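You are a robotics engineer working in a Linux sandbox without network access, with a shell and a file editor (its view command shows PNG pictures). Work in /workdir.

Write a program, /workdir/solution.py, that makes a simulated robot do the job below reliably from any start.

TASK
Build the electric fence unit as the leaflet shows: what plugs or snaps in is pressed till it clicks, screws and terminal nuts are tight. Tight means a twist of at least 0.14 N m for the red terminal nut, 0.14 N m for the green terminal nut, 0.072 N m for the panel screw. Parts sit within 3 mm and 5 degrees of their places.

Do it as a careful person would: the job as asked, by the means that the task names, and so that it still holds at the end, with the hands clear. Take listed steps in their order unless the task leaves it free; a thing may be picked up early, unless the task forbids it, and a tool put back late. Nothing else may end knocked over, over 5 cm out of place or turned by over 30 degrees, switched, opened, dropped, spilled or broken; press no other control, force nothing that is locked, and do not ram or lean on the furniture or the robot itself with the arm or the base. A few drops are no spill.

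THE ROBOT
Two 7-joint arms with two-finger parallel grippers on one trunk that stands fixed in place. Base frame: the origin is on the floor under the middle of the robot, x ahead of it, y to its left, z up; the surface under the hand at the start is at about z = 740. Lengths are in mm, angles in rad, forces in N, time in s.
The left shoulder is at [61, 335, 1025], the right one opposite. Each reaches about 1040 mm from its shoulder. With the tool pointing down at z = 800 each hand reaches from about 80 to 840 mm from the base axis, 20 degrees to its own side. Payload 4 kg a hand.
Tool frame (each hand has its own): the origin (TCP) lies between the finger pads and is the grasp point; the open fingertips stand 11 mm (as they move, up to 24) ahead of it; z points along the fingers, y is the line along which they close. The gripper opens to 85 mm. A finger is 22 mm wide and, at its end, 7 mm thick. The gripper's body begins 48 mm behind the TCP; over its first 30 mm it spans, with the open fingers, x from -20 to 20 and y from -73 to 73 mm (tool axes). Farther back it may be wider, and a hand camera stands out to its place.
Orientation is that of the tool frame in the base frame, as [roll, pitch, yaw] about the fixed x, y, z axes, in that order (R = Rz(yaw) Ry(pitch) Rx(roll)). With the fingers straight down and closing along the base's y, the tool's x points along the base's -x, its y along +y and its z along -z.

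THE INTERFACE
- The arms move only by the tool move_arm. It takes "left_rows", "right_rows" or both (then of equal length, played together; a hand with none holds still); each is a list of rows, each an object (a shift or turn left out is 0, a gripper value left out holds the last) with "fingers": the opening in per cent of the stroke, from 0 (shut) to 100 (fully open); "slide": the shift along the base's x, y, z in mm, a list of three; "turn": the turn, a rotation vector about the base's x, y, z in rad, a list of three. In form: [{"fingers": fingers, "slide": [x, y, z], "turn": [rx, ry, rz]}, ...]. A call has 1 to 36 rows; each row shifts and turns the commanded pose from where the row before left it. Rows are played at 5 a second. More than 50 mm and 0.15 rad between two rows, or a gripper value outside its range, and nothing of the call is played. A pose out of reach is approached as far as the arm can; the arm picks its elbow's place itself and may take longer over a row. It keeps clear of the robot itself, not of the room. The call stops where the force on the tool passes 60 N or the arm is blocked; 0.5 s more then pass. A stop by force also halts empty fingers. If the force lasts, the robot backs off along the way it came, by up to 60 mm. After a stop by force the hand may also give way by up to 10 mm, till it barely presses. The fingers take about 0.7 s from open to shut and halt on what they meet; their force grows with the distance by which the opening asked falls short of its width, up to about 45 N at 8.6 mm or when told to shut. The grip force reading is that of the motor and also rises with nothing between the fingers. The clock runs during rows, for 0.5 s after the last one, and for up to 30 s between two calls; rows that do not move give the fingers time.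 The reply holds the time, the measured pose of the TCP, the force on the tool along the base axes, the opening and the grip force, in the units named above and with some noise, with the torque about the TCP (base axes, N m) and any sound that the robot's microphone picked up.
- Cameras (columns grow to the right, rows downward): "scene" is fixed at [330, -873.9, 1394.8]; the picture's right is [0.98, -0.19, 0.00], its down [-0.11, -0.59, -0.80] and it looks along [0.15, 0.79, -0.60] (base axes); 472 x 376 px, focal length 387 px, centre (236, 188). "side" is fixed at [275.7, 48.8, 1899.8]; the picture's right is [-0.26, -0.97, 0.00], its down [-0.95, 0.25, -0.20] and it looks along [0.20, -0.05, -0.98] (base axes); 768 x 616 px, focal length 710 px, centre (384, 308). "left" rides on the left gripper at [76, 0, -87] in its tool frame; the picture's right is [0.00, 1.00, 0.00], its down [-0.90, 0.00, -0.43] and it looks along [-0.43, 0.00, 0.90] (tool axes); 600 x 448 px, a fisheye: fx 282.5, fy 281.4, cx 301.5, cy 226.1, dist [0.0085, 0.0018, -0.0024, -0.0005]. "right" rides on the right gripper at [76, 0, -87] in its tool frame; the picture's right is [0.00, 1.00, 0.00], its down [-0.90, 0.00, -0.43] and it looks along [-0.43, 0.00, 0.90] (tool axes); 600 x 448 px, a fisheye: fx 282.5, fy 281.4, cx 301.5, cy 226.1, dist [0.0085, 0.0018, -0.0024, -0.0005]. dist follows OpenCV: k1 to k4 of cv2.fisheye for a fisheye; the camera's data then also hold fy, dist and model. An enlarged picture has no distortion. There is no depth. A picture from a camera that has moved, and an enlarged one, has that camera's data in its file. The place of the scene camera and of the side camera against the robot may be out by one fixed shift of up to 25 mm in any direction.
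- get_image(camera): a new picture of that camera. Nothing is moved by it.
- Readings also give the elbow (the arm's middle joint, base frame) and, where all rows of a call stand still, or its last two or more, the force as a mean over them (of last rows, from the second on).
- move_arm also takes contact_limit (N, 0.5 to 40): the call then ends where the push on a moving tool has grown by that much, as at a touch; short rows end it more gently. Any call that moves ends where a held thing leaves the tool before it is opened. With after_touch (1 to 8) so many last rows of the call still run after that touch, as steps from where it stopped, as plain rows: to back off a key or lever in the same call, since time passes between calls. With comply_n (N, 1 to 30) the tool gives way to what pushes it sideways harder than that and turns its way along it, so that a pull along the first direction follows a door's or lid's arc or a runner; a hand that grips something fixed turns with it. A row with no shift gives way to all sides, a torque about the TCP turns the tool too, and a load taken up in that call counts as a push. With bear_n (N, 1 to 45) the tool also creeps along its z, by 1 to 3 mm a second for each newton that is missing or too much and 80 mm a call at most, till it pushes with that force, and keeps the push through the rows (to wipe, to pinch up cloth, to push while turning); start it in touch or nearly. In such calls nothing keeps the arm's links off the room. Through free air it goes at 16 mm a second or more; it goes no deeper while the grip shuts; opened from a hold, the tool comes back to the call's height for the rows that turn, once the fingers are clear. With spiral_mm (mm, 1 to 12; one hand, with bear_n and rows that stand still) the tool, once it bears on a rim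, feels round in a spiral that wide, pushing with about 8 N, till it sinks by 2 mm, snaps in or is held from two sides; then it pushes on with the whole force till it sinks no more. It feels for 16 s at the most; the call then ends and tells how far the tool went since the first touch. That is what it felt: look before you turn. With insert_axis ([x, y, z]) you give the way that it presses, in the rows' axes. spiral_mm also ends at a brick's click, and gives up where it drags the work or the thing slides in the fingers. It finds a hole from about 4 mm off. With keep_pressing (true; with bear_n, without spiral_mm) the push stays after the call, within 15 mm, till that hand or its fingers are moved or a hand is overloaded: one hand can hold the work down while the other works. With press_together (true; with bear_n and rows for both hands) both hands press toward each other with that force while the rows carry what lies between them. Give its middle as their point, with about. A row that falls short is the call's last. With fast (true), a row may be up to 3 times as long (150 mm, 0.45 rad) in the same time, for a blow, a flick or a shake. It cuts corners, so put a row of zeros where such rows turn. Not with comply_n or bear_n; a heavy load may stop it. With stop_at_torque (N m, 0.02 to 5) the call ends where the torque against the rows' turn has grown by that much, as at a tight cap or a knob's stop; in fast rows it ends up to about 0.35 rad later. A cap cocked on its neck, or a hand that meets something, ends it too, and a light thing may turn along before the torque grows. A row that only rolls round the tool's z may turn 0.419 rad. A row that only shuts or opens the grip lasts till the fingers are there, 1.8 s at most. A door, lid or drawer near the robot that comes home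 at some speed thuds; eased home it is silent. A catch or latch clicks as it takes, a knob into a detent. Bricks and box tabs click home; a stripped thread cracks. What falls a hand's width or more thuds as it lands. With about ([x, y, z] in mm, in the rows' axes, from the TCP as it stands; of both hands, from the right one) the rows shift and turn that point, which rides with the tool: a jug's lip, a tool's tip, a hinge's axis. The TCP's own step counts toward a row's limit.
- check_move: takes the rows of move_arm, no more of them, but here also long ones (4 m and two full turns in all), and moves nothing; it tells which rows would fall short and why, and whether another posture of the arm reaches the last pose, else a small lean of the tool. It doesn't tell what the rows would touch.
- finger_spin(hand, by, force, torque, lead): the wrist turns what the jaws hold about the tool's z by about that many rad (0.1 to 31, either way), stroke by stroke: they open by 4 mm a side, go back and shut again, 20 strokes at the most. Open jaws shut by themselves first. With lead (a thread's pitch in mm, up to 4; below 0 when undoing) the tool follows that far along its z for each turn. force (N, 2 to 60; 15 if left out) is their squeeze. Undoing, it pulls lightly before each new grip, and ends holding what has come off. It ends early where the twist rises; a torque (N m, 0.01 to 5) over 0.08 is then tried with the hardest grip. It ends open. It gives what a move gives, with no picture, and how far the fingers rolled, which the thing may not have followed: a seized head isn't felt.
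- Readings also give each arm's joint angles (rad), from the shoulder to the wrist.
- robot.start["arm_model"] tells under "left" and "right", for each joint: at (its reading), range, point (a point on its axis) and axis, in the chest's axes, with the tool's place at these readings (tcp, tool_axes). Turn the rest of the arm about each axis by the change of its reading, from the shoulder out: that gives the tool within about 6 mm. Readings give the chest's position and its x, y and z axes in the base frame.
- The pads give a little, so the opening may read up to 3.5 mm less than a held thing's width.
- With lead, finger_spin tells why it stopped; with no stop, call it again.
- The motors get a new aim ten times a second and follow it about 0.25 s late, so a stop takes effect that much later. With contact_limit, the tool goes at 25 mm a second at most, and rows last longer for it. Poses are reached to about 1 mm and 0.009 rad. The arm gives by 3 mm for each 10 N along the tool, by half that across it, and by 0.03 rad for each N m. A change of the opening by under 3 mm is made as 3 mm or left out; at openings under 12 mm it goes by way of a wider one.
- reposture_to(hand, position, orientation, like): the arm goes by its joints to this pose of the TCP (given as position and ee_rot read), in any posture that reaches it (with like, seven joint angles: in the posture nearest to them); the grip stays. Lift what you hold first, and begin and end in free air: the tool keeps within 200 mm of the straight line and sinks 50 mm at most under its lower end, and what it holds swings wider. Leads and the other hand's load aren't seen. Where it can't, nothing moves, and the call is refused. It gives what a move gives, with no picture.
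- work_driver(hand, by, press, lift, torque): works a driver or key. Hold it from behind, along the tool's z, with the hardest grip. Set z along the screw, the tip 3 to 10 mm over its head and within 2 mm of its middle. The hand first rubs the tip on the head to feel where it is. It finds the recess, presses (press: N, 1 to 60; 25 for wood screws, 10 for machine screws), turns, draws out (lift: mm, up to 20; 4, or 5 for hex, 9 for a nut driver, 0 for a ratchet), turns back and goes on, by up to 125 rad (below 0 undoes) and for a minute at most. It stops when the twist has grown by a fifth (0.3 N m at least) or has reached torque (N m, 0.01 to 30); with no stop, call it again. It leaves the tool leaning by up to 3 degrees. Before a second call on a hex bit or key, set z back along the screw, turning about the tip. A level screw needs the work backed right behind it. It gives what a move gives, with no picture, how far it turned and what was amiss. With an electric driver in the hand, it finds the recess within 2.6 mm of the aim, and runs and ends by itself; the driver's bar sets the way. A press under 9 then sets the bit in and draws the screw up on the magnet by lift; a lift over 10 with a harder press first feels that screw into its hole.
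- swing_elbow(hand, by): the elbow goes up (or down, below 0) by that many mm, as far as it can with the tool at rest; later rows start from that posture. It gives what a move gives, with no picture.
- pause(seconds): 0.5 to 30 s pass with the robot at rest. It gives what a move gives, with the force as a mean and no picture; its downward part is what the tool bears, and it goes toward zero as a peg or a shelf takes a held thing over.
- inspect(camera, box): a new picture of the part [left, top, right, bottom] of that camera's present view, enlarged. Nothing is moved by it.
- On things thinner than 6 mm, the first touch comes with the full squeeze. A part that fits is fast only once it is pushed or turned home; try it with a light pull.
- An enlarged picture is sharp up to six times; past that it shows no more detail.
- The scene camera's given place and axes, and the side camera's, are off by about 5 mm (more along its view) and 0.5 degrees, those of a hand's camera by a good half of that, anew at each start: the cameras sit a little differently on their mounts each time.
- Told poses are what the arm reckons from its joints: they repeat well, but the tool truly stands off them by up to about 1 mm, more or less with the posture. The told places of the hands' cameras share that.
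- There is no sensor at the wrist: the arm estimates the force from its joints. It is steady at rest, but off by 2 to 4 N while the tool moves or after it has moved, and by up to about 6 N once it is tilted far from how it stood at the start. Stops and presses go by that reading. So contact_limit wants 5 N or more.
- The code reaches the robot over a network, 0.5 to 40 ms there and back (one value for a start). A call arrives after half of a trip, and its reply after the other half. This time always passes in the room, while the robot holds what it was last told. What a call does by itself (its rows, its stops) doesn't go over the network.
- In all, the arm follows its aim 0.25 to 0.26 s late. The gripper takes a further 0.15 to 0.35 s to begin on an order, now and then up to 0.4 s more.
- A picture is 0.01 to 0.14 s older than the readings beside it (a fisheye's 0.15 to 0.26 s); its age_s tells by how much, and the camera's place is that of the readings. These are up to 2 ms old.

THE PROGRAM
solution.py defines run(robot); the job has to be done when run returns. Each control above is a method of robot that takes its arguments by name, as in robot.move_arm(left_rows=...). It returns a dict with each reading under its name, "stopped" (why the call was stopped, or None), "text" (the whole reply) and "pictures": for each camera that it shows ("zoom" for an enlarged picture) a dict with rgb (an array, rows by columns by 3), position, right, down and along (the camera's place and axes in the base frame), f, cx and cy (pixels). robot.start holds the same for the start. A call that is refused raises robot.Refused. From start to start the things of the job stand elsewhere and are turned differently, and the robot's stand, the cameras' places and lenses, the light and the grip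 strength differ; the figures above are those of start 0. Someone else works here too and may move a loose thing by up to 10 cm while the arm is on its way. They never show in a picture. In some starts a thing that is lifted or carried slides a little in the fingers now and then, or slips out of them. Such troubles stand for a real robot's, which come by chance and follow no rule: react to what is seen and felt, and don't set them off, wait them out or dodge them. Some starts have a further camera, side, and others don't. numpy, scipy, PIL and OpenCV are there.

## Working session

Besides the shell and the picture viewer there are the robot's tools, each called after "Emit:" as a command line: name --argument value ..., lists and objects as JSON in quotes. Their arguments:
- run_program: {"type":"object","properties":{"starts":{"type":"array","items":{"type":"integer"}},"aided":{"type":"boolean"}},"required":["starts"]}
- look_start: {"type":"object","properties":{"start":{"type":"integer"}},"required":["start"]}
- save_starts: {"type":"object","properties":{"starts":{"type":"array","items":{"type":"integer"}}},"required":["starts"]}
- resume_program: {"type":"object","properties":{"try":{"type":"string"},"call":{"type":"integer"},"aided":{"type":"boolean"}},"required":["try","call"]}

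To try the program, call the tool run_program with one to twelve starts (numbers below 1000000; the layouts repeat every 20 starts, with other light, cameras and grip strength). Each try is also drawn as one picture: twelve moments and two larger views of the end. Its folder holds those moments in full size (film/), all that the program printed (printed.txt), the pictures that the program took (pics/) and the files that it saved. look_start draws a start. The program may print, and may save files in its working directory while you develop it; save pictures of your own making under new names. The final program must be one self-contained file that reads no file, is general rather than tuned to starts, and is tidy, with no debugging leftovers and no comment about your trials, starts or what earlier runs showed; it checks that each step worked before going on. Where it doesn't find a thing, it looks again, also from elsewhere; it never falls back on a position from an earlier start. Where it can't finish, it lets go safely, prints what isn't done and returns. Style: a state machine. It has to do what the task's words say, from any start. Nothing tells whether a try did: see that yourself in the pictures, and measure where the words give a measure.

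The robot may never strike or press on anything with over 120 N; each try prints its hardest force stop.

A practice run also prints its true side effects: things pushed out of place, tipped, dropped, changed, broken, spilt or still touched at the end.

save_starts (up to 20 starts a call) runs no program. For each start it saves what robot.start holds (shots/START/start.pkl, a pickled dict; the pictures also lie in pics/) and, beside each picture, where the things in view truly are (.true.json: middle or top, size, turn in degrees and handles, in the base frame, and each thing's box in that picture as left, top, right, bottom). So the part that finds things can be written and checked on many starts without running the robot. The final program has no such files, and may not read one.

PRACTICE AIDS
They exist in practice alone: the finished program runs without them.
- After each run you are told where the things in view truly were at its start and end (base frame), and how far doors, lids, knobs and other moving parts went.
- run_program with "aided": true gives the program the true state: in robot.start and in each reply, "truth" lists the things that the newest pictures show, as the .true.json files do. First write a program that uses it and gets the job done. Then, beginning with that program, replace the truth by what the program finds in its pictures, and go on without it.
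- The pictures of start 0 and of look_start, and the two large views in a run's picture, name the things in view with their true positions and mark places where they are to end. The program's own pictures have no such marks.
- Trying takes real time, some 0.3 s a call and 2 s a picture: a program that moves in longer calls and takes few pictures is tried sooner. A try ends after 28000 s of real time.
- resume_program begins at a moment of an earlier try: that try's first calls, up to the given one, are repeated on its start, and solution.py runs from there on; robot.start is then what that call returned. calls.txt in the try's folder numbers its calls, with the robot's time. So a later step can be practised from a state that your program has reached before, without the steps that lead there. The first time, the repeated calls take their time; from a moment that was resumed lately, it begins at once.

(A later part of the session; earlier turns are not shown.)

```bash
cd /workdir; wc -l src/*; ls dev runs | head -100
```

```text
    11 src/s00_head.py
   175 src/s10_geometry.py
   137 src/s20_models.py
   114 src/s25_kit.py
   270 src/s30_view.py
   260 src/s40_arm.py
   215 src/s50_find.py
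   190 src/s60_bench.py
   221 src/s70_plan.py
   569 src/s80_job.py
  2162 total
dev:
build.py
dbg.py
drops.py
dv.py
ed.py
fh2.py
fh3.py
fit_housing.py
found20.pk
found21.pk
found22.pk
found23.pk
found24.pk
found25.pk
found26.pk
found27.pk
found28.pk
found29.pk
found30.pk
found33.pk
found34.pk
found35.pk
found36.pk
found39.pk
found46.pk
found47.pk
found48.pk
found49.pk
found51.pk
found52.pk
found57.pk
found61.pk
found62.pk
fp.py
fp2.py
fparts.py
gripview.py
kinds.py
lib0.py
mont.py
mounts.pk
ortho.py
pfit.py
pfit2.py
sumlog.py
survey_only.py
sv.py
t1.py
t2.py
t3.py
t4.py
t5.py
tcol.py
tfind.py
tpar.py
tplan.py
tri.py
tstock.py
v1.py
x1.py
x2.py
x3.py
x4.py
x5.py
x6.py
x7.py
x8.py
x9.py
xl.py
y1.py
y2.py
z1.py

runs:
002_start1
003_start0
004_start0
005_start0
006_start0
007_start0
007_start1
008_start0
009_start0
010_start0
011_start0
012_start0
013_start0
014_start0
015_start0
016_start0
017_start0
018_start0
019_start0
020_start20
020_start26
021_start21
021_start22
021_start23
021_start24
```

```bash
cd /workdir; cat src/s00_head.py src/s10_geometry.py src/s20_models.py
```

```text
import copy
import functools
import itertools
import math

import cv2
import numpy as np
from scipy import ndimage
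from scipy.optimize import least_squares
from scipy.spatial import ConvexHull
from scipy.spatial.transform import Rotation
# ----------------------------------------------------------------------------
# Geometry
# ----------------------------------------------------------------------------

UP = np.array([0.0, 0.0, 1.0])
DEG = math.pi / 180
LEVEL = np.eye(3)


def pose(position=(0, 0, 0), turn=(0, 0, 0)):
    """4x4 pose from a position and a rotation vector."""
    T = np.eye(4)
    T[:3, :3] = cv2.Rodrigues(np.array(turn, float))[0]
    T[:3, 3] = position
    return T


def flat_pose(x, y, z, yaw=0.0):
    return pose((x, y, z), (0, 0, yaw))


def inverse(T):
    out = np.eye(4)
    out[:3, :3] = T[:3, :3].T
    out[:3, 3] = -T[:3, :3].T @ T[:3, 3]
    return out


def carry(T, points):
    return np.asarray(points, float) @ T[:3, :3].T + T[:3, 3]


def shifted(T, by):
    out = T.copy()
    out[:3, 3] += by
    return out


def turned_about(T, point, turn):
    return pose(point, turn) @ shifted(T, -np.asarray(point, float))


def turn_between(A, B):
    """Rotation vector, in the outer frame, that takes pose A's axes to pose B's."""
    return Rotation.from_matrix(B[:3, :3] @ A[:3, :3].T).as_rotvec()


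def slid_to(T, other, point):
    """T, slid over the level and turned about the upright till a point of its frame lies under that of another pose."""
    here, there = carry(T, point), carry(other, point)
    return shifted(turned_about(T, here, turn_between(T, other) * UP), (there - here) * (1, 1, 0))


def yaw_of(T):
    return math.atan2(T[1, 0] - T[0, 1], T[0, 0] + T[1, 1])


def lean_of(T):
    return math.acos(np.clip(T[2, 2], -1, 1))


def wrap(angle):
    return (angle + math.pi) % (2 * math.pi) - math.pi


def unit(v):
    v = np.asarray(v, float)
    return v / (np.linalg.norm(v, axis=-1, keepdims=True) + 1e-12)


def rectangle(sx, sy, z, at=(0, 0)):
    return np.array([(at[0] + a * sx / 2, at[1] + b * sy / 2, z)
                     for a, b in ((1, 1), (-1, 1), (-1, -1), (1, -1))], float)


def circle(diameter, z, at=(0, 0), sides=20):
    a = np.arange(sides) * 2 * math.pi / sides
    r = diameter / 2 / (1 - (math.pi / sides) ** 2 / 3)
    return np.stack([at[0] + r * np.cos(a), at[1] + r * np.sin(a), np.full(sides, float(z))], 1)


class Solid:
    """A convex piece. `edges` is "all", "outline" (a smooth body) or "none" (it only hides)."""

    def __init__(self, points, colour, edges="all"):
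        hull = ConvexHull(np.asarray(points, float))
        self.colour, self.volume = colour, hull.volume
        self.corners = hull.points[hull.vertices]
        _, first, face = np.unique(np.round(hull.equations, 4) + 0.0, axis=0,
                                   return_index=True, return_inverse=True)
        face = face.ravel()
        self.planes = hull.equations[first]
        self.edges = []
        for i, simplex in enumerate(hull.simplices if edges != "none" else []):
            for k, j in enumerate(hull.neighbors[i]):
                if j > i and face[i] != face[j]:
                    a, b = hull.points[np.delete(simplex, k)]
                    na, nb = self.planes[face[i], :3], self.planes[face[j], :3]
                    sharp = edges == "all" and na @ nb < math.cos(35 * DEG)
                    self.edges.append(np.concatenate([a, b, na, nb, [sharp]]))


def box(sx, sy, z0, z1, colour, at=(0, 0), edges="all"):
    return Solid(np.vstack([rectangle(sx, sy, z0, at), rectangle(sx, sy, z1, at)]), colour, edges)


def rounded_box(sx, sy, z0, z1, radius, colour, at=(0, 0), edges="all"):
    core = np.vstack([rectangle(sx - 2 * radius, sy - 2 * radius, z, at) for z in (z0 + radius, z1 - radius)])
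    ball = unit([v for v in itertools.product((-1, 0, 1), repeat=3) if any(v)]) * radius
    return Solid((core[:, None] + ball).reshape(-1, 3), colour, edges)


def turned(profile, colour, at=(0, 0), edges="all", sides=20):
    """A solid of revolution from (diameter, z) pairs."""
    return Solid(np.vstack([circle(d, z, at, sides) for d, z in profile]), colour, edges)


class Model:
    """Convex solids, and closed level lines on them: marks, and the brinks where a top drops off to their right."""

    def __init__(self, solids, marks=(), brinks=()):
        self.solids = list(solids)
        self.planes = np.vstack([s.planes for s in self.solids])
        self.first_plane = np.cumsum([0] + [len(s.planes) for s in self.solids[:-1]])
        self.corners = np.vstack([s.corners for s in self.solids])
        self.low, self.high = self.corners.min(0), self.corners.max(0)
        self.middle = (self.low + self.high) / 2
        edges = [e for s in self.solids for e in s.edges]
        for line, drops in [(line, False) for line in marks] + [(line, True) for line in brinks]:
            edges += [np.concatenate([a, b, UP, unit(np.cross(b - a, UP)) if drops else UP, [1]])
                      for a, b in zip(line, np.roll(line, -1, 0))]
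        self.edges = np.array(edges).reshape(-1, 13)

    def cast(self, eye, ways, margin=0.0):
        """Rays eye + t * way: t of the first hit (inf for none) and the solid that is hit."""
        if len(ways) > 4000:
            return [np.concatenate(part) for part in zip(*(self.cast(eye, half, margin) for half in np.array_split(ways, 2)))]
        slope = ways @ self.planes[:, :3].T
        slope[np.abs(slope) < 1e-9] = 1e-9
        t = -(self.planes[:, :3] @ eye + self.planes[:, 3] - margin) / slope
        enter = np.maximum.reduceat(np.where(slope < 0, t, -np.inf), self.first_plane, 1)
        leave = np.minimum.reduceat(np.where(slope > 0, t, np.inf), self.first_plane, 1)
        enter[(enter > leave) | (leave < 0)] = np.inf
        return enter.min(1), enter.argmin(1)

    def hides(self, eye, points, margin=-0.05):
        return self.cast(eye, points - eye, margin)[0] < 1

    def gap(self, points):
        """A lower bound of each point's distance from the model; below 0 inside."""
        height = points @ self.planes[:, :3].T + self.planes[:, 3]
        return np.maximum.reduceat(height, self.first_plane, 1).min(1)

    def edge_points(self, spacing):
        """The corners, and points along all the edges."""
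        lines = [np.linspace(a, b, math.ceil(np.linalg.norm(b - a) / spacing) + 1)
                 for a, b in zip(self.edges[:, :3], self.edges[:, 3:6])]
        return np.unique(np.round(np.vstack([self.corners, *lines]), 1), axis=0)

    def seen_edges(self, eye, spacing):
        """Points on the edges that show from `eye`, the edges' directions, and how sure each is to show:
        less so a crease between two faces in view, which may be lit alike."""
        a, b = self.edges[:, :3], self.edges[:, 3:6]
        to_eye = unit(eye - (a + b) / 2)
        fa, fb = (self.edges[:, 6:9] * to_eye).sum(1), (self.edges[:, 9:12] * to_eye).sum(1)
        shown = np.where(self.edges[:, 12] > 0, np.maximum(fa, fb) > 0.02, (fa > 0) != (fb > 0))
        crease = (np.minimum(fa, fb) > 0) & (fa != fb)
        a, b, trust = a[shown], b[shown], np.where(crease[shown], 0.45, 1)
        length = np.linalg.norm(b - a, axis=1)
        count = np.diff(np.floor(np.concatenate([[0], np.cumsum(length)]) / spacing + 0.5)).astype(int)
        which = np.repeat(np.arange(len(a)), count)
        part = (np.arange(len(which)) - np.repeat(np.cumsum(count) - count, count) + 0.5) / count[which]
        points = a[which] + part[:, None] * (b - a)[which]
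        free = ~self.hides(eye, points)
        return points[free], unit((b - a)[which])[free], trust[which][free]
# ----------------------------------------------------------------------------
# The kit. A part's frame has its origin in the middle of its foot and the axes
# that it has when fitted: x to the back of the unit, y to its left, z up.
# ----------------------------------------------------------------------------

TABLE = 740.0
RIM = 83.0
FLOOR = 10.0
BOARD_SEAT = 28.0
SOCKET_TOP = 10.6
PANEL_TOP = 18.0
RACK_SLOT = 9.0
POSTS = ((0, 108), (0, -108))
ROCKER_HOLES = tuple((-52, y) for y in (92, 62, 32, 2))
STUDS = {"red": (50, -30), "green": (50, -85)}


def housing_model(with_inside=False):
    solids = [box(3, 240, 0, RIM, "white", (x, 0), "none") for x in (83.5, -83.5)]
    solids += [box(170, 3, 0, RIM, "white", (0, y), "none") for y in (118.5, -118.5)]
    solids += [turned([(14, 0), (14, RIM)], "white", at, "none", 12) for at in POSTS]
    solids += [box(170, 240, 0, FLOOR, "white", edges="none"), box(198, 268, 0, 8, "wood", edges="none")]
    for a, b in itertools.product((1, -1), repeat=2):
        solids += [box(13, 46, 8, 22, "wood", (a * 92, b * 111), "none"), box(46, 13, 8, 22, "wood", (a * 76, b * 127), "none")]
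    marks = [circle(d, RIM, at) for at in POSTS for d in (5, 14)]
    if with_inside:
        marks += [rectangle(sx, sy, 22, (40, y)) for sx, sy, y in ((52, 58, -72), (38, 62, -5), (46, 78, 68))]
        marks += [circle(d, 22.6, (-40, -68)) for d in (43.3, 49.5)]
    return Model(solids, marks, [rectangle(170, 240, RIM), rectangle(164, 234, RIM)[::-1]])


def block_model(sx, sy, height, radius, colour, terminal, label, extra=()):
    terminals = [box(8, 6, height - 1, height + 1.6, "gold", (0, y)) for y in (terminal, -terminal)]
    labels = [box(0.2, 0.8 * sy, label, label + 11, "any", (x, 0)) for x in (sx / 2, -sx / 2)]
    return Model([rounded_box(sx, sy, 0, height, radius, colour, edges="outline"), *terminals, *labels, *extra])


def siren_model():
    return Model([turned([(39.6, 0), (41.8, 1.2), (41.8, 32.9), (35.6, 36)], "black"),
                  turned([(27.7, 35), (27.7, 36.3)], "yellow"), turned([(8, 35), (8, 36.4)], "black")])


def board_model():
    solids = [box(56, 110, 0, 2, "green"), box(28, 16, 2, 31.5, "metal", (0, 2.9)),
              box(12, 22, 2, SOCKET_TOP, "orange", (0, 33.9)), box(22, 11, 2, SOCKET_TOP, "red", (0, -22)),
              box(22, 11, 2, SOCKET_TOP, "yellow", (0, -43))]
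    solids += [turned([(7.5, 2), (7.5, 13)], "any", at, "none", 8) for at in ((21, 33), (-22, 42), (-17, 17), (19, -31))]
    return Model(solids, [circle(2.8, 2, (x, y), 10) for x in (24, -24) for y in (51, -51)])


def plug(sx, sy, height, colour):
    """A plug's foot, with its chamfer."""
    return Solid(np.vstack([rectangle(sx - 2.4, sy - 2.4, 0), rectangle(sx, sy, 1.2), rectangle(sx, sy, height)]), colour)


def fuse_model(colour):
    return Model([rounded_box(19, 5, 7, 21, 0.8, colour), plug(14.2, 3.4, 7, "any")])


def relay_model():
    return Model([rounded_box(22, 22, 7, 29, 0.9, "orange"), plug(4.2, 14.2, 7, "any")])


def panel_model():
    z = PANEL_TOP
    solids = [box(178, 248, 0, z, "white"), rounded_box(16, 102, 42, 52, 1.5, "black", edges="outline")]
    solids += [box(15, 10, z, 43, "black", (0, y), "none") for y in (46, -46)]
    solids += [box(5, 236, z - 1, z + 0.1, "red", (-83, 0), "none")]
    solids += [turned([(29.7, z), (29.7, z + 2)], colour, at) for colour, at in STUDS.items()]
    solids += [turned([(6, z), (6, 38)], "any", at, "none", 8) for at in (*STUDS.values(), (-52, -46))]
    marks = [rectangle(19.8, 13.8, z, at) for at in ROCKER_HOLES] + [circle(5.6, z, at, 12) for at in POSTS]
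    return Model(solids, marks + [rectangle(22.4, 44.4, z, (52, 62)), circle(12.4, z, (-52, -94))])


def screw_model():
    return Model([turned([(3.6, 0), (4.8, 0.7), (4.8, 12)], "metal", sides=12),
                  turned([(9, 12), (9, 14.4), (7.2, 16)], "metal", sides=12)])


def rocker_model(colour):
    halves = [Solid([(x, y, z) for y in (7.2, -7.2) for x, z in ((0, 17), (0, 21.2), (end, 17), (end, 23.7))], colour)
              for end in (10.5, -10.5)]
    return Model([plug(19.2, 13.2, 13, "black"), rounded_box(24, 18, 13, 17.7, 0.7, "black"), *halves])


def knob_model():
    return Model([turned([(22.5, 0), (21.8, 16.2)], "grey"), turned([(13.8, 16), (13.8, 16.8)], "grey")])


def lamp_model():
    return Model([turned([(9.6, 0), (12, 1.2), (12, 11)], "black"),
                  turned([(15, 11), (18, 12.2), (18, 13.8), (15, 15)], "any"),
                  turned([(11, 15), (15, 17.5), (15, 22), (9, 25)], "amber")])


def display_model():
    return Model([plug(22, 44, 12, "black"), rounded_box(28, 50, 12, 20.3, 0.8, "black"), box(19.2, 42, 19, 20.8, "red")])


def nut_model(colour):
    return Model([turned([(19.8, 0), (19.8, 4.5)], colour),
                  turned([(19.8, 4.5), (25.8, 7), (25.8, 19), (21.8, 21)], colour)])


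def tip_length(opening):
    """How far the fingertips stand ahead of the TCP."""
    return math.sqrt(57.15 ** 2 - (opening / 2 - 5.1) ** 2) - 32.2


@functools.lru_cache(None)
def gripper_model(opening, with_body=True):
    """The hand in its tool frame."""
    tip, inner = tip_length(opening), opening / 2
    solids = []
    for side in (1, -1):
        def piece(half_width, outline):
            return Solid([(x, side * y, z) for x in (half_width, -half_width) for y, z in outline], "black")
        solids += [piece(11, [(inner, tip), (inner + 7.5, tip), (inner + 12.7, tip - 5), (inner + 13.3, tip - 41), (inner, tip - 41)]),
                   piece(13.5, [(inner + 3, tip - 38), (inner + 14, tip - 38.5), (inner + 29, tip - 46), (inner + 33.5, tip - 53), (inner + 3, tip - 56)]),
                   piece(19.5, [(inner + 2, tip - 48), (inner + 14, tip - 48), (20, -90), (6, -80)]),
                   piece(13.5, [(inner + 33.5, tip - 53), (inner + 18, tip - 48), (30, -95), (63 + 0.12 * opening, -64 - 0.28 * opening), (66, -100)])]
    if with_body:
        solids += [box(40, 76, -92, -48, "black"), turned([(80, -150), (80, -92)], "black", sides=8), box(19, 32, -118, -80.5, "black", (-45, 0)),
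                   box(66, 50, -120, -80, "black", (68, 0)), box(130, 110, -330, -130, "white", (17, 0))]
    return Model(solids)


@functools.lru_cache(None)
def gripper_points(opening):
    """Points on the hand's edges, and which of them lie behind the fingers' ends."""
    points = gripper_model(opening).edge_points(4.0)
    return points, points[:, 2] < tip_length(opening) - 25


EMPTY_HOUSING = housing_model(with_inside=True)
RELAY_BODY, RELAY_BLADE = (Model([solid]) for solid in relay_model().solids)
RACK = Model([box(42, 216, 0, 16, "wood")])
```

```bash
cd /workdir; cat src/s25_kit.py
```

```text
class Grip:
    """A way to hold a part: the heading of the closing line, the width between the pads, the point
    that they must cover, and how far past that point the fingertips may reach, the best first."""

    def __init__(self, heading, width, height, depths, y=0.0):
        self.heading, self.width, self.depths = heading, width, depths
        self.point = (0.0, y, height)


def tipped(model, heading, tilt):
    """The pose of a model that touches the table, tipped towards a heading."""
    T = pose(turn=tilt * np.array([-math.sin(heading), math.cos(heading), 0]))
    return shifted(T, (TABLE - carry(T, model.corners)[:, 2].min()) * UP)


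def fallen_poses(model, headings):
    """The poses in which a model may lie on the table, tipped over towards these headings; the most upright first."""
    centre = np.average([solid.corners.mean(0) for solid in model.solids], 0, [solid.volume for solid in model.solids])
    poses = {}
    for heading in headings:
        plane = np.array([(math.cos(heading), math.sin(heading), 0), UP])
        hull = ConvexHull(model.corners @ plane.T)
        for (a, b), (outward, upward, _) in zip(hull.points[hull.simplices], hull.equations):
            tilt, length = abs(math.atan2(outward, -upward)), np.linalg.norm(b - a)
            if tilt > 0.9 and length > 3.5 and -1.5 < (plane @ centre - a) @ (b - a) / length < length + 1.5:
                poses[round(tilt / 0.26), heading * (tilt < 3)] = tipped(model, heading, tilt)
    return sorted(poses.values(), key=lean_of)


class Kind:
    """A kind of part. `symmetry` is how often it is the same in a full turn; 0 for a round one. `waist` is the
    height at which to hold it once it has fallen over, and `stand` how high over the table it stands before that."""

    def __init__(self, name, model, symmetry, grips=(), waist=None, stand=0.0):
        self.name, self.model, self.symmetry, self.grips, self.waist = name, model, symmetry, grips, waist
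        self.colours = sorted({solid.colour for solid in model.solids} - {"any"})
        self.size = model.high - model.low
        self.turns = [flat_pose(0, 0, 0, yaw) for yaw in np.linspace(0, 2 * math.pi, symmetry or 24, endpoint=False)]
        self.headings = () if waist is None else (X, Y) if symmetry else (X,)
        self.rests = [flat_pose(0, 0, TABLE + stand), *fallen_poses(model, self.headings)]

    def yaws(self, T, step):
        """The turns about the upright, `step` apart, that make a difference to a part that rests like T."""
        symmetry = self.symmetry if abs(T[2, 2]) > 0.99 else 1
        return np.arange(0, 2 * math.pi / symmetry - 0.01, step) if symmetry else (0.0,)


X, Y = 0.0, math.pi / 2
HOUSING = Kind("housing", housing_model(), 1)
TRANSFORMER = Kind("transformer", block_model(44, 50, 52.7, 3, "red", 16.5, 29.8, [box(44.1, 17.6, 0, 53.9, "black")]), 2,
                   [Grip(X, 44, 45, (8, 5, 2)), Grip(Y, 50, 45, (8, 5, 2))], 27)
CAPACITOR = Kind("capacitor", block_model(30, 54, 48, 3.6, "blue", 17.8, 27), 2,
                 [Grip(X, 30, 41, (7, 4, 1.5)), Grip(Y, 54, 41, (7, 4, 1.5))], 24)
BATTERY = Kind("battery", block_model(38, 70, 54, 6, "green", 23, 31.2), 2,
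               [Grip(X, 38, 44, (7, 4, 1.5)), Grip(Y, 70, 44, (7, 4, 1.5))], 27)
BOARD = Kind("board", board_model(), 1, [Grip(X, 28, 24, (7, 4), 2.9)])
SIREN = Kind("siren", siren_model(), 0, [Grip(X, 41.8, 30, (5, 3, 1.5))], 18)
RELAY = Kind("relay", relay_model(), 2, [Grip(X, 22, 22, (7, 3)), Grip(Y, 22, 22, (7, 3))], 18)
RED_FUSE = Kind("red fuse", fuse_model("red"), 2, [Grip(X, 19, 16, (5, 2.5))], 18, RACK_SLOT)
YELLOW_FUSE = Kind("yellow fuse", fuse_model("yellow"), 2, [Grip(X, 19, 16, (5, 2.5))], 18, RACK_SLOT)
PANEL = Kind("panel", panel_model(), 1, [Grip(X, 16, 47, (12,))])
SCREW = Kind("screw", screw_model(), 0, [Grip(X, 9, 13.2, (2.7,))], 13.2)
ROCKER_GRIPS = [Grip(X, 24, 16.5, (2.5, 1.5, 0.5)), Grip(Y, 18, 16.5, (2.5, 1.5, 0.5))]
RED_ROCKER = Kind("red rocker", rocker_model("red"), 2, ROCKER_GRIPS, 15.4)
BLACK_ROCKER = Kind("black rocker", rocker_model("black"), 2, ROCKER_GRIPS, 15.4)
KNOB = Kind("knob", knob_model(), 0, [Grip(X, 22.2, 11, (6, 3))], 9)
LAMP = Kind("lamp", lamp_model(), 0, [Grip(X, 15, 20, (4, 2))], 13)
DISPLAY = Kind("display", display_model(), 2, [Grip(X, 28, 17, (4, 2.5, 1)), Grip(Y, 50, 17, (4, 2.5, 1))], 15)
RED_NUT = Kind("red nut", nut_model("red"), 0, [Grip(X, 25.8, 14, (6, 3))], 12)
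GREEN_NUT = Kind("green nut", nut_model("green"), 0, [Grip(X, 25.8, 14, (6, 3))], 12)


class Thread:
    """A thread's pitch, its length from the first touch to tight, and the twist to tighten it to."""

    def __init__(self, pitch, length, torque):
        self.pitch, self.length, self.torque = pitch, length, torque
        self.angle = 2 * math.pi * length / pitch

    def left_after(self, angle):
        return self.length * max(1 - angle / self.angle, 0)


class Step:
    """A part and its seat on its parent, where it rests, snaps in or is screwed on. The heights count from the seat:
    where it may first touch (`entry`), where it is lined up (`hover`), where it may be let go. `steepest` is how
    many degrees the tool may lean there. In a `narrow` seat the knuckles may brush the wall as they open."""

    def __init__(self, kind, parent, seat, entry, hover, let_go=(0,), steepest=32, narrow=False, snaps=False, thread=None):
        self.kind, self.parent, self.seat, self.narrow = kind, parent, seat, narrow
        self.entry, self.hover, self.steepest, self.snaps, self.thread = entry, hover, steepest, snaps, thread
        self.let_go = (thread.length, thread.length + 3) if thread else let_go


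SOCKET = SOCKET_TOP - 7
STEPS = (
    Step(TRANSFORMER, HOUSING, flat_pose(40, -72, FLOOR), 13, 85, (0, 5)),
    Step(CAPACITOR, HOUSING, flat_pose(40, -5, FLOOR), 13, 85, (0, 5)),
    Step(BATTERY, HOUSING, flat_pose(40, 68, FLOOR), 13, 85, (0, 5)),
    Step(BOARD, HOUSING, flat_pose(-40, 35, BOARD_SEAT), 6, 67),
    Step(SIREN, HOUSING, flat_pose(-40, -68, FLOOR), 13, 85, (0, 6)),
    Step(RELAY, BOARD, flat_pose(0, 33.9, SOCKET), 7, 35, steepest=15, snaps=True),
    Step(RED_FUSE, BOARD, flat_pose(0, -22, SOCKET), 7, 35, narrow=True, snaps=True),
    Step(YELLOW_FUSE, BOARD, flat_pose(0, -43, SOCKET), 7, 35, narrow=True, snaps=True),
    Step(PANEL, HOUSING, flat_pose(0, 0, RIM + 3 - PANEL_TOP), 15, 33),
    *(Step(SCREW, PANEL, flat_pose(*at, PANEL_TOP - 12), 12, 30, steepest=48, thread=Thread(0.8, 5.2, 0.105)) for at in POSTS),
    *(Step(BLACK_ROCKER if k else RED_ROCKER, PANEL, flat_pose(*at, PANEL_TOP - 13), 13, 30, steepest=15, snaps=True)
      for k, at in enumerate(ROCKER_HOLES)),
    Step(KNOB, PANEL, flat_pose(-52, -46, PANEL_TOP + 2.5), 18, 33, steepest=15, snaps=True),
    Step(LAMP, PANEL, flat_pose(-52, -94, PANEL_TOP - 11), 11, 28, steepest=15, snaps=True),
    Step(DISPLAY, PANEL, flat_pose(52, 62, PANEL_TOP - 12), 12, 30, steepest=15, snaps=True),
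    *(Step(kind, PANEL, flat_pose(*STUDS[colour], PANEL_TOP + 5.3), 15, 31, thread=Thread(1.0, 5.7, 0.3))
      for kind, colour in ((RED_NUT, "red"), (GREEN_NUT, "green"))),
)
```

```bash
cd /workdir; cat src/s30_view.py
```

```text
# ----------------------------------------------------------------------------
# Pictures, and fitting models to their edges
# ----------------------------------------------------------------------------

EDGE_NOISE = 1.5
TABLE_RGB = np.array([119, 150, 135], np.float32) / 255
# Ranges of hue, saturation and value, once the picture is balanced on the table's green.
COLOURS = {
    "table": [(128, 175, 0.125, 0.29, 0.2, 9)],
    "wood": [(15, 43, 0.17, 0.58, 0.15, 9)],
    "red": [(-25, 16, 0.28, 1, 0.15, 9)],
    "orange": [(16, 38, 0.55, 1, 0.35, 9), (16, 56, 0.3, 1, 0.62, 9)],
    "amber": [(33, 56, 0.55, 1, 0.4, 9), (36, 70, 0.28, 1, 0.62, 9)],
    "gold": [(30, 66, 0.3, 1, 0.3, 9)],
    "yellow": [(42, 72, 0.48, 1, 0.3, 9), (44, 76, 0.28, 1, 0.62, 9)],
    "green": [(75, 148, 0.28, 1, 0.2, 9), (75, 134, 0.17, 1, 0.2, 9)],
    "blue": [(200, 235, 0.4, 1, 0.2, 9)],
    "black": [(-60, 300, 0, 0.16, 0, 0.54), (-60, 300, 0, 0.5, 0, 0.22)],
    "grey": [(-60, 300, 0, 0.125, 0.42, 9)],
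    "white": [(-60, 300, 0, 0.125, 0.3, 9)],
    "metal": [(-60, 300, 0, 0.135, 0, 9)],
}
GLARE = ((246, 150, 0), (255, 255, 200))
COLOUR_BITS = {name: 1 << k for k, name in enumerate(COLOURS)}
COLOUR_BITS["ground"] = COLOUR_BITS["table"] | COLOUR_BITS["wood"]


def table_colour(rgb):
    """The table's colour in a picture, whatever the camera's cast; None where too little of it shows."""
    pixels = (rgb[::4, ::4].reshape(-1, 3).astype(np.float32) + 0.5) / 255
    red, green, blue = np.log(pixels).T
    table = (np.abs(green - (red + blue) / 2 - 0.185) < 0.1) & (np.abs(red - blue + 0.08) < 0.4) & (pixels[:, 1] > 0.15)
    return np.median(pixels[table], 0) if table.mean() > 0.15 else None


class Lens:
    """A camera's projection. Pixel places are array indices."""

    def __init__(self, picture):
        self.f = np.array([picture["f"], picture.get("fy", picture["f"])], float)
        self.centre = np.array([picture["cx"], picture["cy"]], float) - 0.5
        self.dist = picture.get("dist")
        self.size = np.array(picture["rgb"].shape[1::-1])

    def bend(self, angle):
        k, a2 = self.dist, angle * angle
        return angle * (1 + a2 * (k[0] + a2 * (k[1] + a2 * (k[2] + a2 * k[3]))))

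    def project(self, p):
        if self.dist is None:
            return self.centre + self.f * p[..., :2] / np.maximum(p[..., 2:], 1e-3)
        r = np.linalg.norm(p[..., :2], axis=-1, keepdims=True) + 1e-9
        return self.centre + self.f * p[..., :2] / r * self.bend(np.arctan2(r, p[..., 2:]))

    def ray(self, uv):
        m = (np.asarray(uv, float) - self.centre) / self.f
        if self.dist is None:
            return unit(np.concatenate([m, np.ones_like(m[..., :1])], -1))
        r = np.linalg.norm(m, axis=-1, keepdims=True) + 1e-9
        angle = r
        for _ in range(3):
            angle = angle + r - self.bend(angle)
        return np.concatenate([m / r * np.sin(angle), np.cos(angle)], -1)

    def shows(self, uv, border=3):
        inside = ((uv >= border) & (uv <= self.size - 1 - border)).all(-1)
        if self.dist is not None:
            inside &= np.linalg.norm((uv - self.centre) / self.f, axis=-1) < 1.03
        return inside


class Image:
    """A picture's pixels, and which of the colours each one has, as bits."""

    def __init__(self, rgb, table_rgb):
        self.rgb, self.table_rgb = np.asarray(rgb, np.uint8), table_rgb
        balanced = cv2.GaussianBlur(self.rgb.astype(np.float32), (0, 0), 0.7) * (TABLE_RGB / table_rgb / 255)
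        hue, saturation, value = cv2.split(cv2.cvtColor(balanced, cv2.COLOR_RGB2HSV))
        hsv = cv2.merge([(hue + 60) % 360 - 60, saturation, value])
        self.colours = np.zeros(hue.shape, np.uint16)
        for name, ranges in COLOURS.items():
            self.colours[np.any([cv2.inRange(hsv, r[::2], r[1::2]) for r in ranges], 0)] |= COLOUR_BITS[name]
        self.colours[cv2.inRange(self.rgb, *GLARE) > 0] |= sum(COLOUR_BITS[name] for name in ("orange", "amber", "yellow"))

    @functools.lru_cache(7)
    def slopes(self, blur):
        """The gradients of the three channels, along the columns and the rows."""
        soft = cv2.GaussianBlur(16 * np.sqrt(self.rgb.astype(np.float32) + 12), (0, 0), blur)
        return [cv2.Sobel(soft, cv2.CV_32F, dx, 1 - dx, ksize=1) / 2 for dx in (1, 0)]


class View:
    """A picture, the poses of its camera and of the tool, and the (model, pose) pairs that stand in its way."""

    def __init__(self, picture, camera, blockers=(), table_rgb=TABLE_RGB, tool=None):
        self.lens = Lens(picture)
        self.image = Image(picture["rgb"], table_rgb)
        self.camera, self.tool = camera, tool
        self.blockers = list(blockers)

    @property
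    def eye(self):
        return self.camera[:3, 3]

    def project(self, points):
        return self.lens.project((points - self.eye) @ self.camera[:3, :3])

    def ray(self, uv):
        return self.lens.ray(uv) @ self.camera[:3, :3].T

    def on_level(self, uv, z):
        way = self.ray(uv)
        return self.eye + way * (z - self.eye[2]) / np.minimum(way[..., 2:], -1e-3)

    def mm_per_pixel(self, point):
        depth = (point - self.eye) @ self.camera[:3, 2] if self.lens.dist is None else np.linalg.norm(point - self.eye)
        return max(depth, 1.0) / self.lens.f[0]

    def open_to(self, points, margin=1.0):
        """Which points are in the picture with no blocker before them."""
        free = self.lens.shows(self.project(points))
        for model, T in self.blockers:
            back = inverse(T)
            free[free] = ~model.hides(carry(back, self.eye), carry(back, points[free]), margin)
        return free

    def behind(self, blockers):
        """This view with more things in its way."""
        other = copy.copy(self)
        other.blockers = self.blockers + list(blockers)
        return other

    def mask(self, *colours):
        """Which pixels have one of these colours."""
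        return self.image.colours & sum(COLOUR_BITS[colour] for colour in colours) > 0

    def index(self, uv):
        column, row = np.moveaxis(np.clip(np.round(uv), 0, self.lens.size - 1).astype(int), -1, 0)
        return row, column

    def has_colour(self, colour, uv):
        return self.image.colours[self.index(uv)] & COLOUR_BITS[colour] > 0

    def contrast(self, uv, normals, blur):
        """How strongly the colour changes across lines with these normals, as the height of a step."""
        gx, gy = (sample(g, uv) for g in self.image.slopes(blur))
        across = gx * normals[..., :1] + gy * normals[..., 1:]
        along = gy * normals[..., :1] - gx * normals[..., 1:]
        return 2.5 * blur * np.maximum(np.linalg.norm(across, axis=-1) - np.linalg.norm(along, axis=-1), 0)


def sample(image, uv):
    """Bilinear samples of an image at an array of pixel places of any shape."""
    flat = np.asarray(uv, np.float32).reshape(-1, 2)
    grid = np.zeros((len(flat) // 512 + 1, 512, 2), np.float32)
    grid.reshape(-1, 2)[:len(flat)] = flat
    got = cv2.remap(image, grid, None, cv2.INTER_LINEAR, borderMode=cv2.BORDER_REPLICATE)
    return got.reshape(-1, *image.shape[2:])[:len(flat)].reshape(*uv.shape[:-1], *image.shape[2:])


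class Outline:
    """The edge points of a model that a view should show, and where it does show them."""

    def __init__(self, view, model, T, pixels=5.0, margin=1.0):
        self.view = view
        self.scale = view.mm_per_pixel(carry(T, model.middle))
        points, ways, trust = model.seen_edges(carry(inverse(T), view.eye), pixels * self.scale)
        free = view.open_to(carry(T, points), margin)
        self.points, ways, self.trust = points[free], ways[free], trust[free]
        self.uv = view.project(carry(T, self.points))
        tangent = unit(view.project(carry(T, self.points + 0.1 * ways)) - self.uv)
        self.normals = np.stack([-tangent[:, 1], tangent[:, 0]], 1)
        self.expected = len(self.points)

    def snap(self, reach):
        """Moves each point to the best edge within `reach` pixels; drops those that have none."""
        steps = np.arange(-reach - 1, reach + 1.01, 0.5)
        places = self.uv[:, None] + steps[:, None] * self.normals[:, None]
        c = self.view.contrast(places, self.normals[:, None], 1.0)
        left, mid, right = c[:, :-2], c[:, 1:-1], c[:, 2:]
        worth = np.where((mid >= left) & (mid > right) & (mid > 5), np.sqrt(np.minimum(mid, 60)), 0)
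        worth = worth * np.exp(-0.5 * (steps[1:-1] / (0.7 * reach)) ** 2)
        rows, best = np.arange(len(c)), worth.argmax(1)
        left, mid, right = left[rows, best], mid[rows, best], right[rows, best]
        offset = steps[best + 1] + 0.25 * (left - right) / np.minimum(left - 2 * mid + right, -1e-6)
        keep = worth[rows, best] > 0
        self.uv = (self.uv + offset[:, None] * self.normals)[keep]
        self.points, self.normals = self.points[keep], self.normals[keep]
        self.weights = np.minimum(mid[keep] / 25, 1)
        return self

    def misses(self, T, camera=None):
        """Distances in pixels from the model's edges at pose T to the edges found."""
        camera = self.view.camera if camera is None else camera
        uv = self.view.lens.project(carry(inverse(camera) @ T, self.points))
        return ((uv - self.uv) * self.normals).sum(1)


def robust_fit(misses, weights, x, spread, scale, rounds=4):
    """Least squares that ignores outliers; x has a prior of mean 0 and the given spread."""
    spread = np.maximum(np.asarray(spread, float), 1e-6)
    for _ in range(rounds):
        r = misses(x)
        J = np.stack([(misses(x + 1e-4 * e) - r) / 1e-4 for e in np.eye(len(x))], 1)
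        w = weights / (1 + (r / scale) ** 2) ** 2 / EDGE_NOISE ** 2
        information = J.T @ (w[:, None] * J) + np.diag(spread ** -2)
        x = x - np.linalg.solve(information, J.T @ (w * r) + x / spread ** 2)
    return x


def moved(T, centre, axes, shift, turn):
    """T, turned about a centre and shifted, both in the given axes (columns)."""
    return shifted(turned_about(T, centre, axes @ turn), axes @ shift)


def search_pose(views, model, T, span, axes=LEVEL, beam=10):
    """The pose that lays most of the model's edges on the views' edges. `span` is how far from T it
    may lie along the three axes, and how far it may be turned about the third."""
    outlines = [o for o in (Outline(v, model, T) for v in views) if o.expected]
    if not outlines:
        return T
    centre = carry(T, model.middle)
    radius = np.linalg.norm(model.high - model.low) / 2
    span = np.array(span, float) * (1, 1, 1, radius)
    pixel = min(o.scale for o in outlines)
    step = max(span.max() / 4, pixel)
    moves = np.array(list(itertools.product(*(np.arange(-n, n + 1) for n in np.round(span / step))))) * step
    nearby = np.array(list(itertools.product(*((-1, 0, 1) if s else (0,) for s in span))))
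    while True:
        cos, sin = np.cos(moves[:, 3:] / radius), np.sin(moves[:, 3:] / radius)
        scores = []
        for o in outlines:
            blur = 2.0 ** max(round(math.log2(0.6 * step / o.scale)), 0)
            some = slice(None, None, int(max(blur / 2, o.expected / 250, 1)))
            x, y, z = ((carry(T, o.points[some]) - centre) @ axes).T
            points = moves[:, None, :3] + np.stack([cos * x - sin * y, sin * x + cos * y, z + 0 * cos], -1)
            contrast = o.view.contrast(o.view.project(centre + points @ axes.T), o.normals[some], blur)
            scores.append(np.average(contrast / (contrast + 15), 1, o.trust[some]))
        best = moves[np.argsort(-np.average(scores, 0, [o.expected for o in outlines]))[:beam]]
        if step <= 1.2 * pixel:
            return moved(T, centre, axes, best[0, :3], UP * best[0, 3] / radius)
        step /= 2
        moves = np.unique((best[:, None] + step * nearby).reshape(-1, 4).round(6), axis=0)


def fit_pose(views, model, T, spread, reach_mm=1.5, axes=LEVEL):
    """Moves a model to the edges in the views. `spread` is how far it may shift along the axes and turn
    about them. Gives the pose, and the share of the model's visible edges that is found there."""
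    x, centre = np.zeros(6), carry(T, model.middle)

    def at(x):
        return moved(T, centre, axes, x[:3], x[3:])

    scales = np.array([v.mm_per_pixel(centre) for v in views])
    reach_mm = max(reach_mm, 3 * scales.min())
    while True:
        reaches = np.maximum(reach_mm / scales, 2)
        outlines = [Outline(v, model, at(x)).snap(round(reach)) for v, reach in zip(views, reaches)]
        weights, counts = np.concatenate([o.weights for o in outlines]), [len(o.weights) for o in outlines]
        if len(weights) < 8:
            return T, 0.0

        def misses(x):
            return np.concatenate([o.misses(at(x)) for o in outlines])

        x = robust_fit(misses, weights, x, spread, np.repeat(reaches / 2, counts), 3)
        if reaches.max() <= 2:
            near = np.abs(misses(x)) < np.repeat(np.maximum(1.2, 0.3 / scales), counts)
            return at(x), near.sum() / sum(o.expected for o in outlines)
        reach_mm *= 0.6
```

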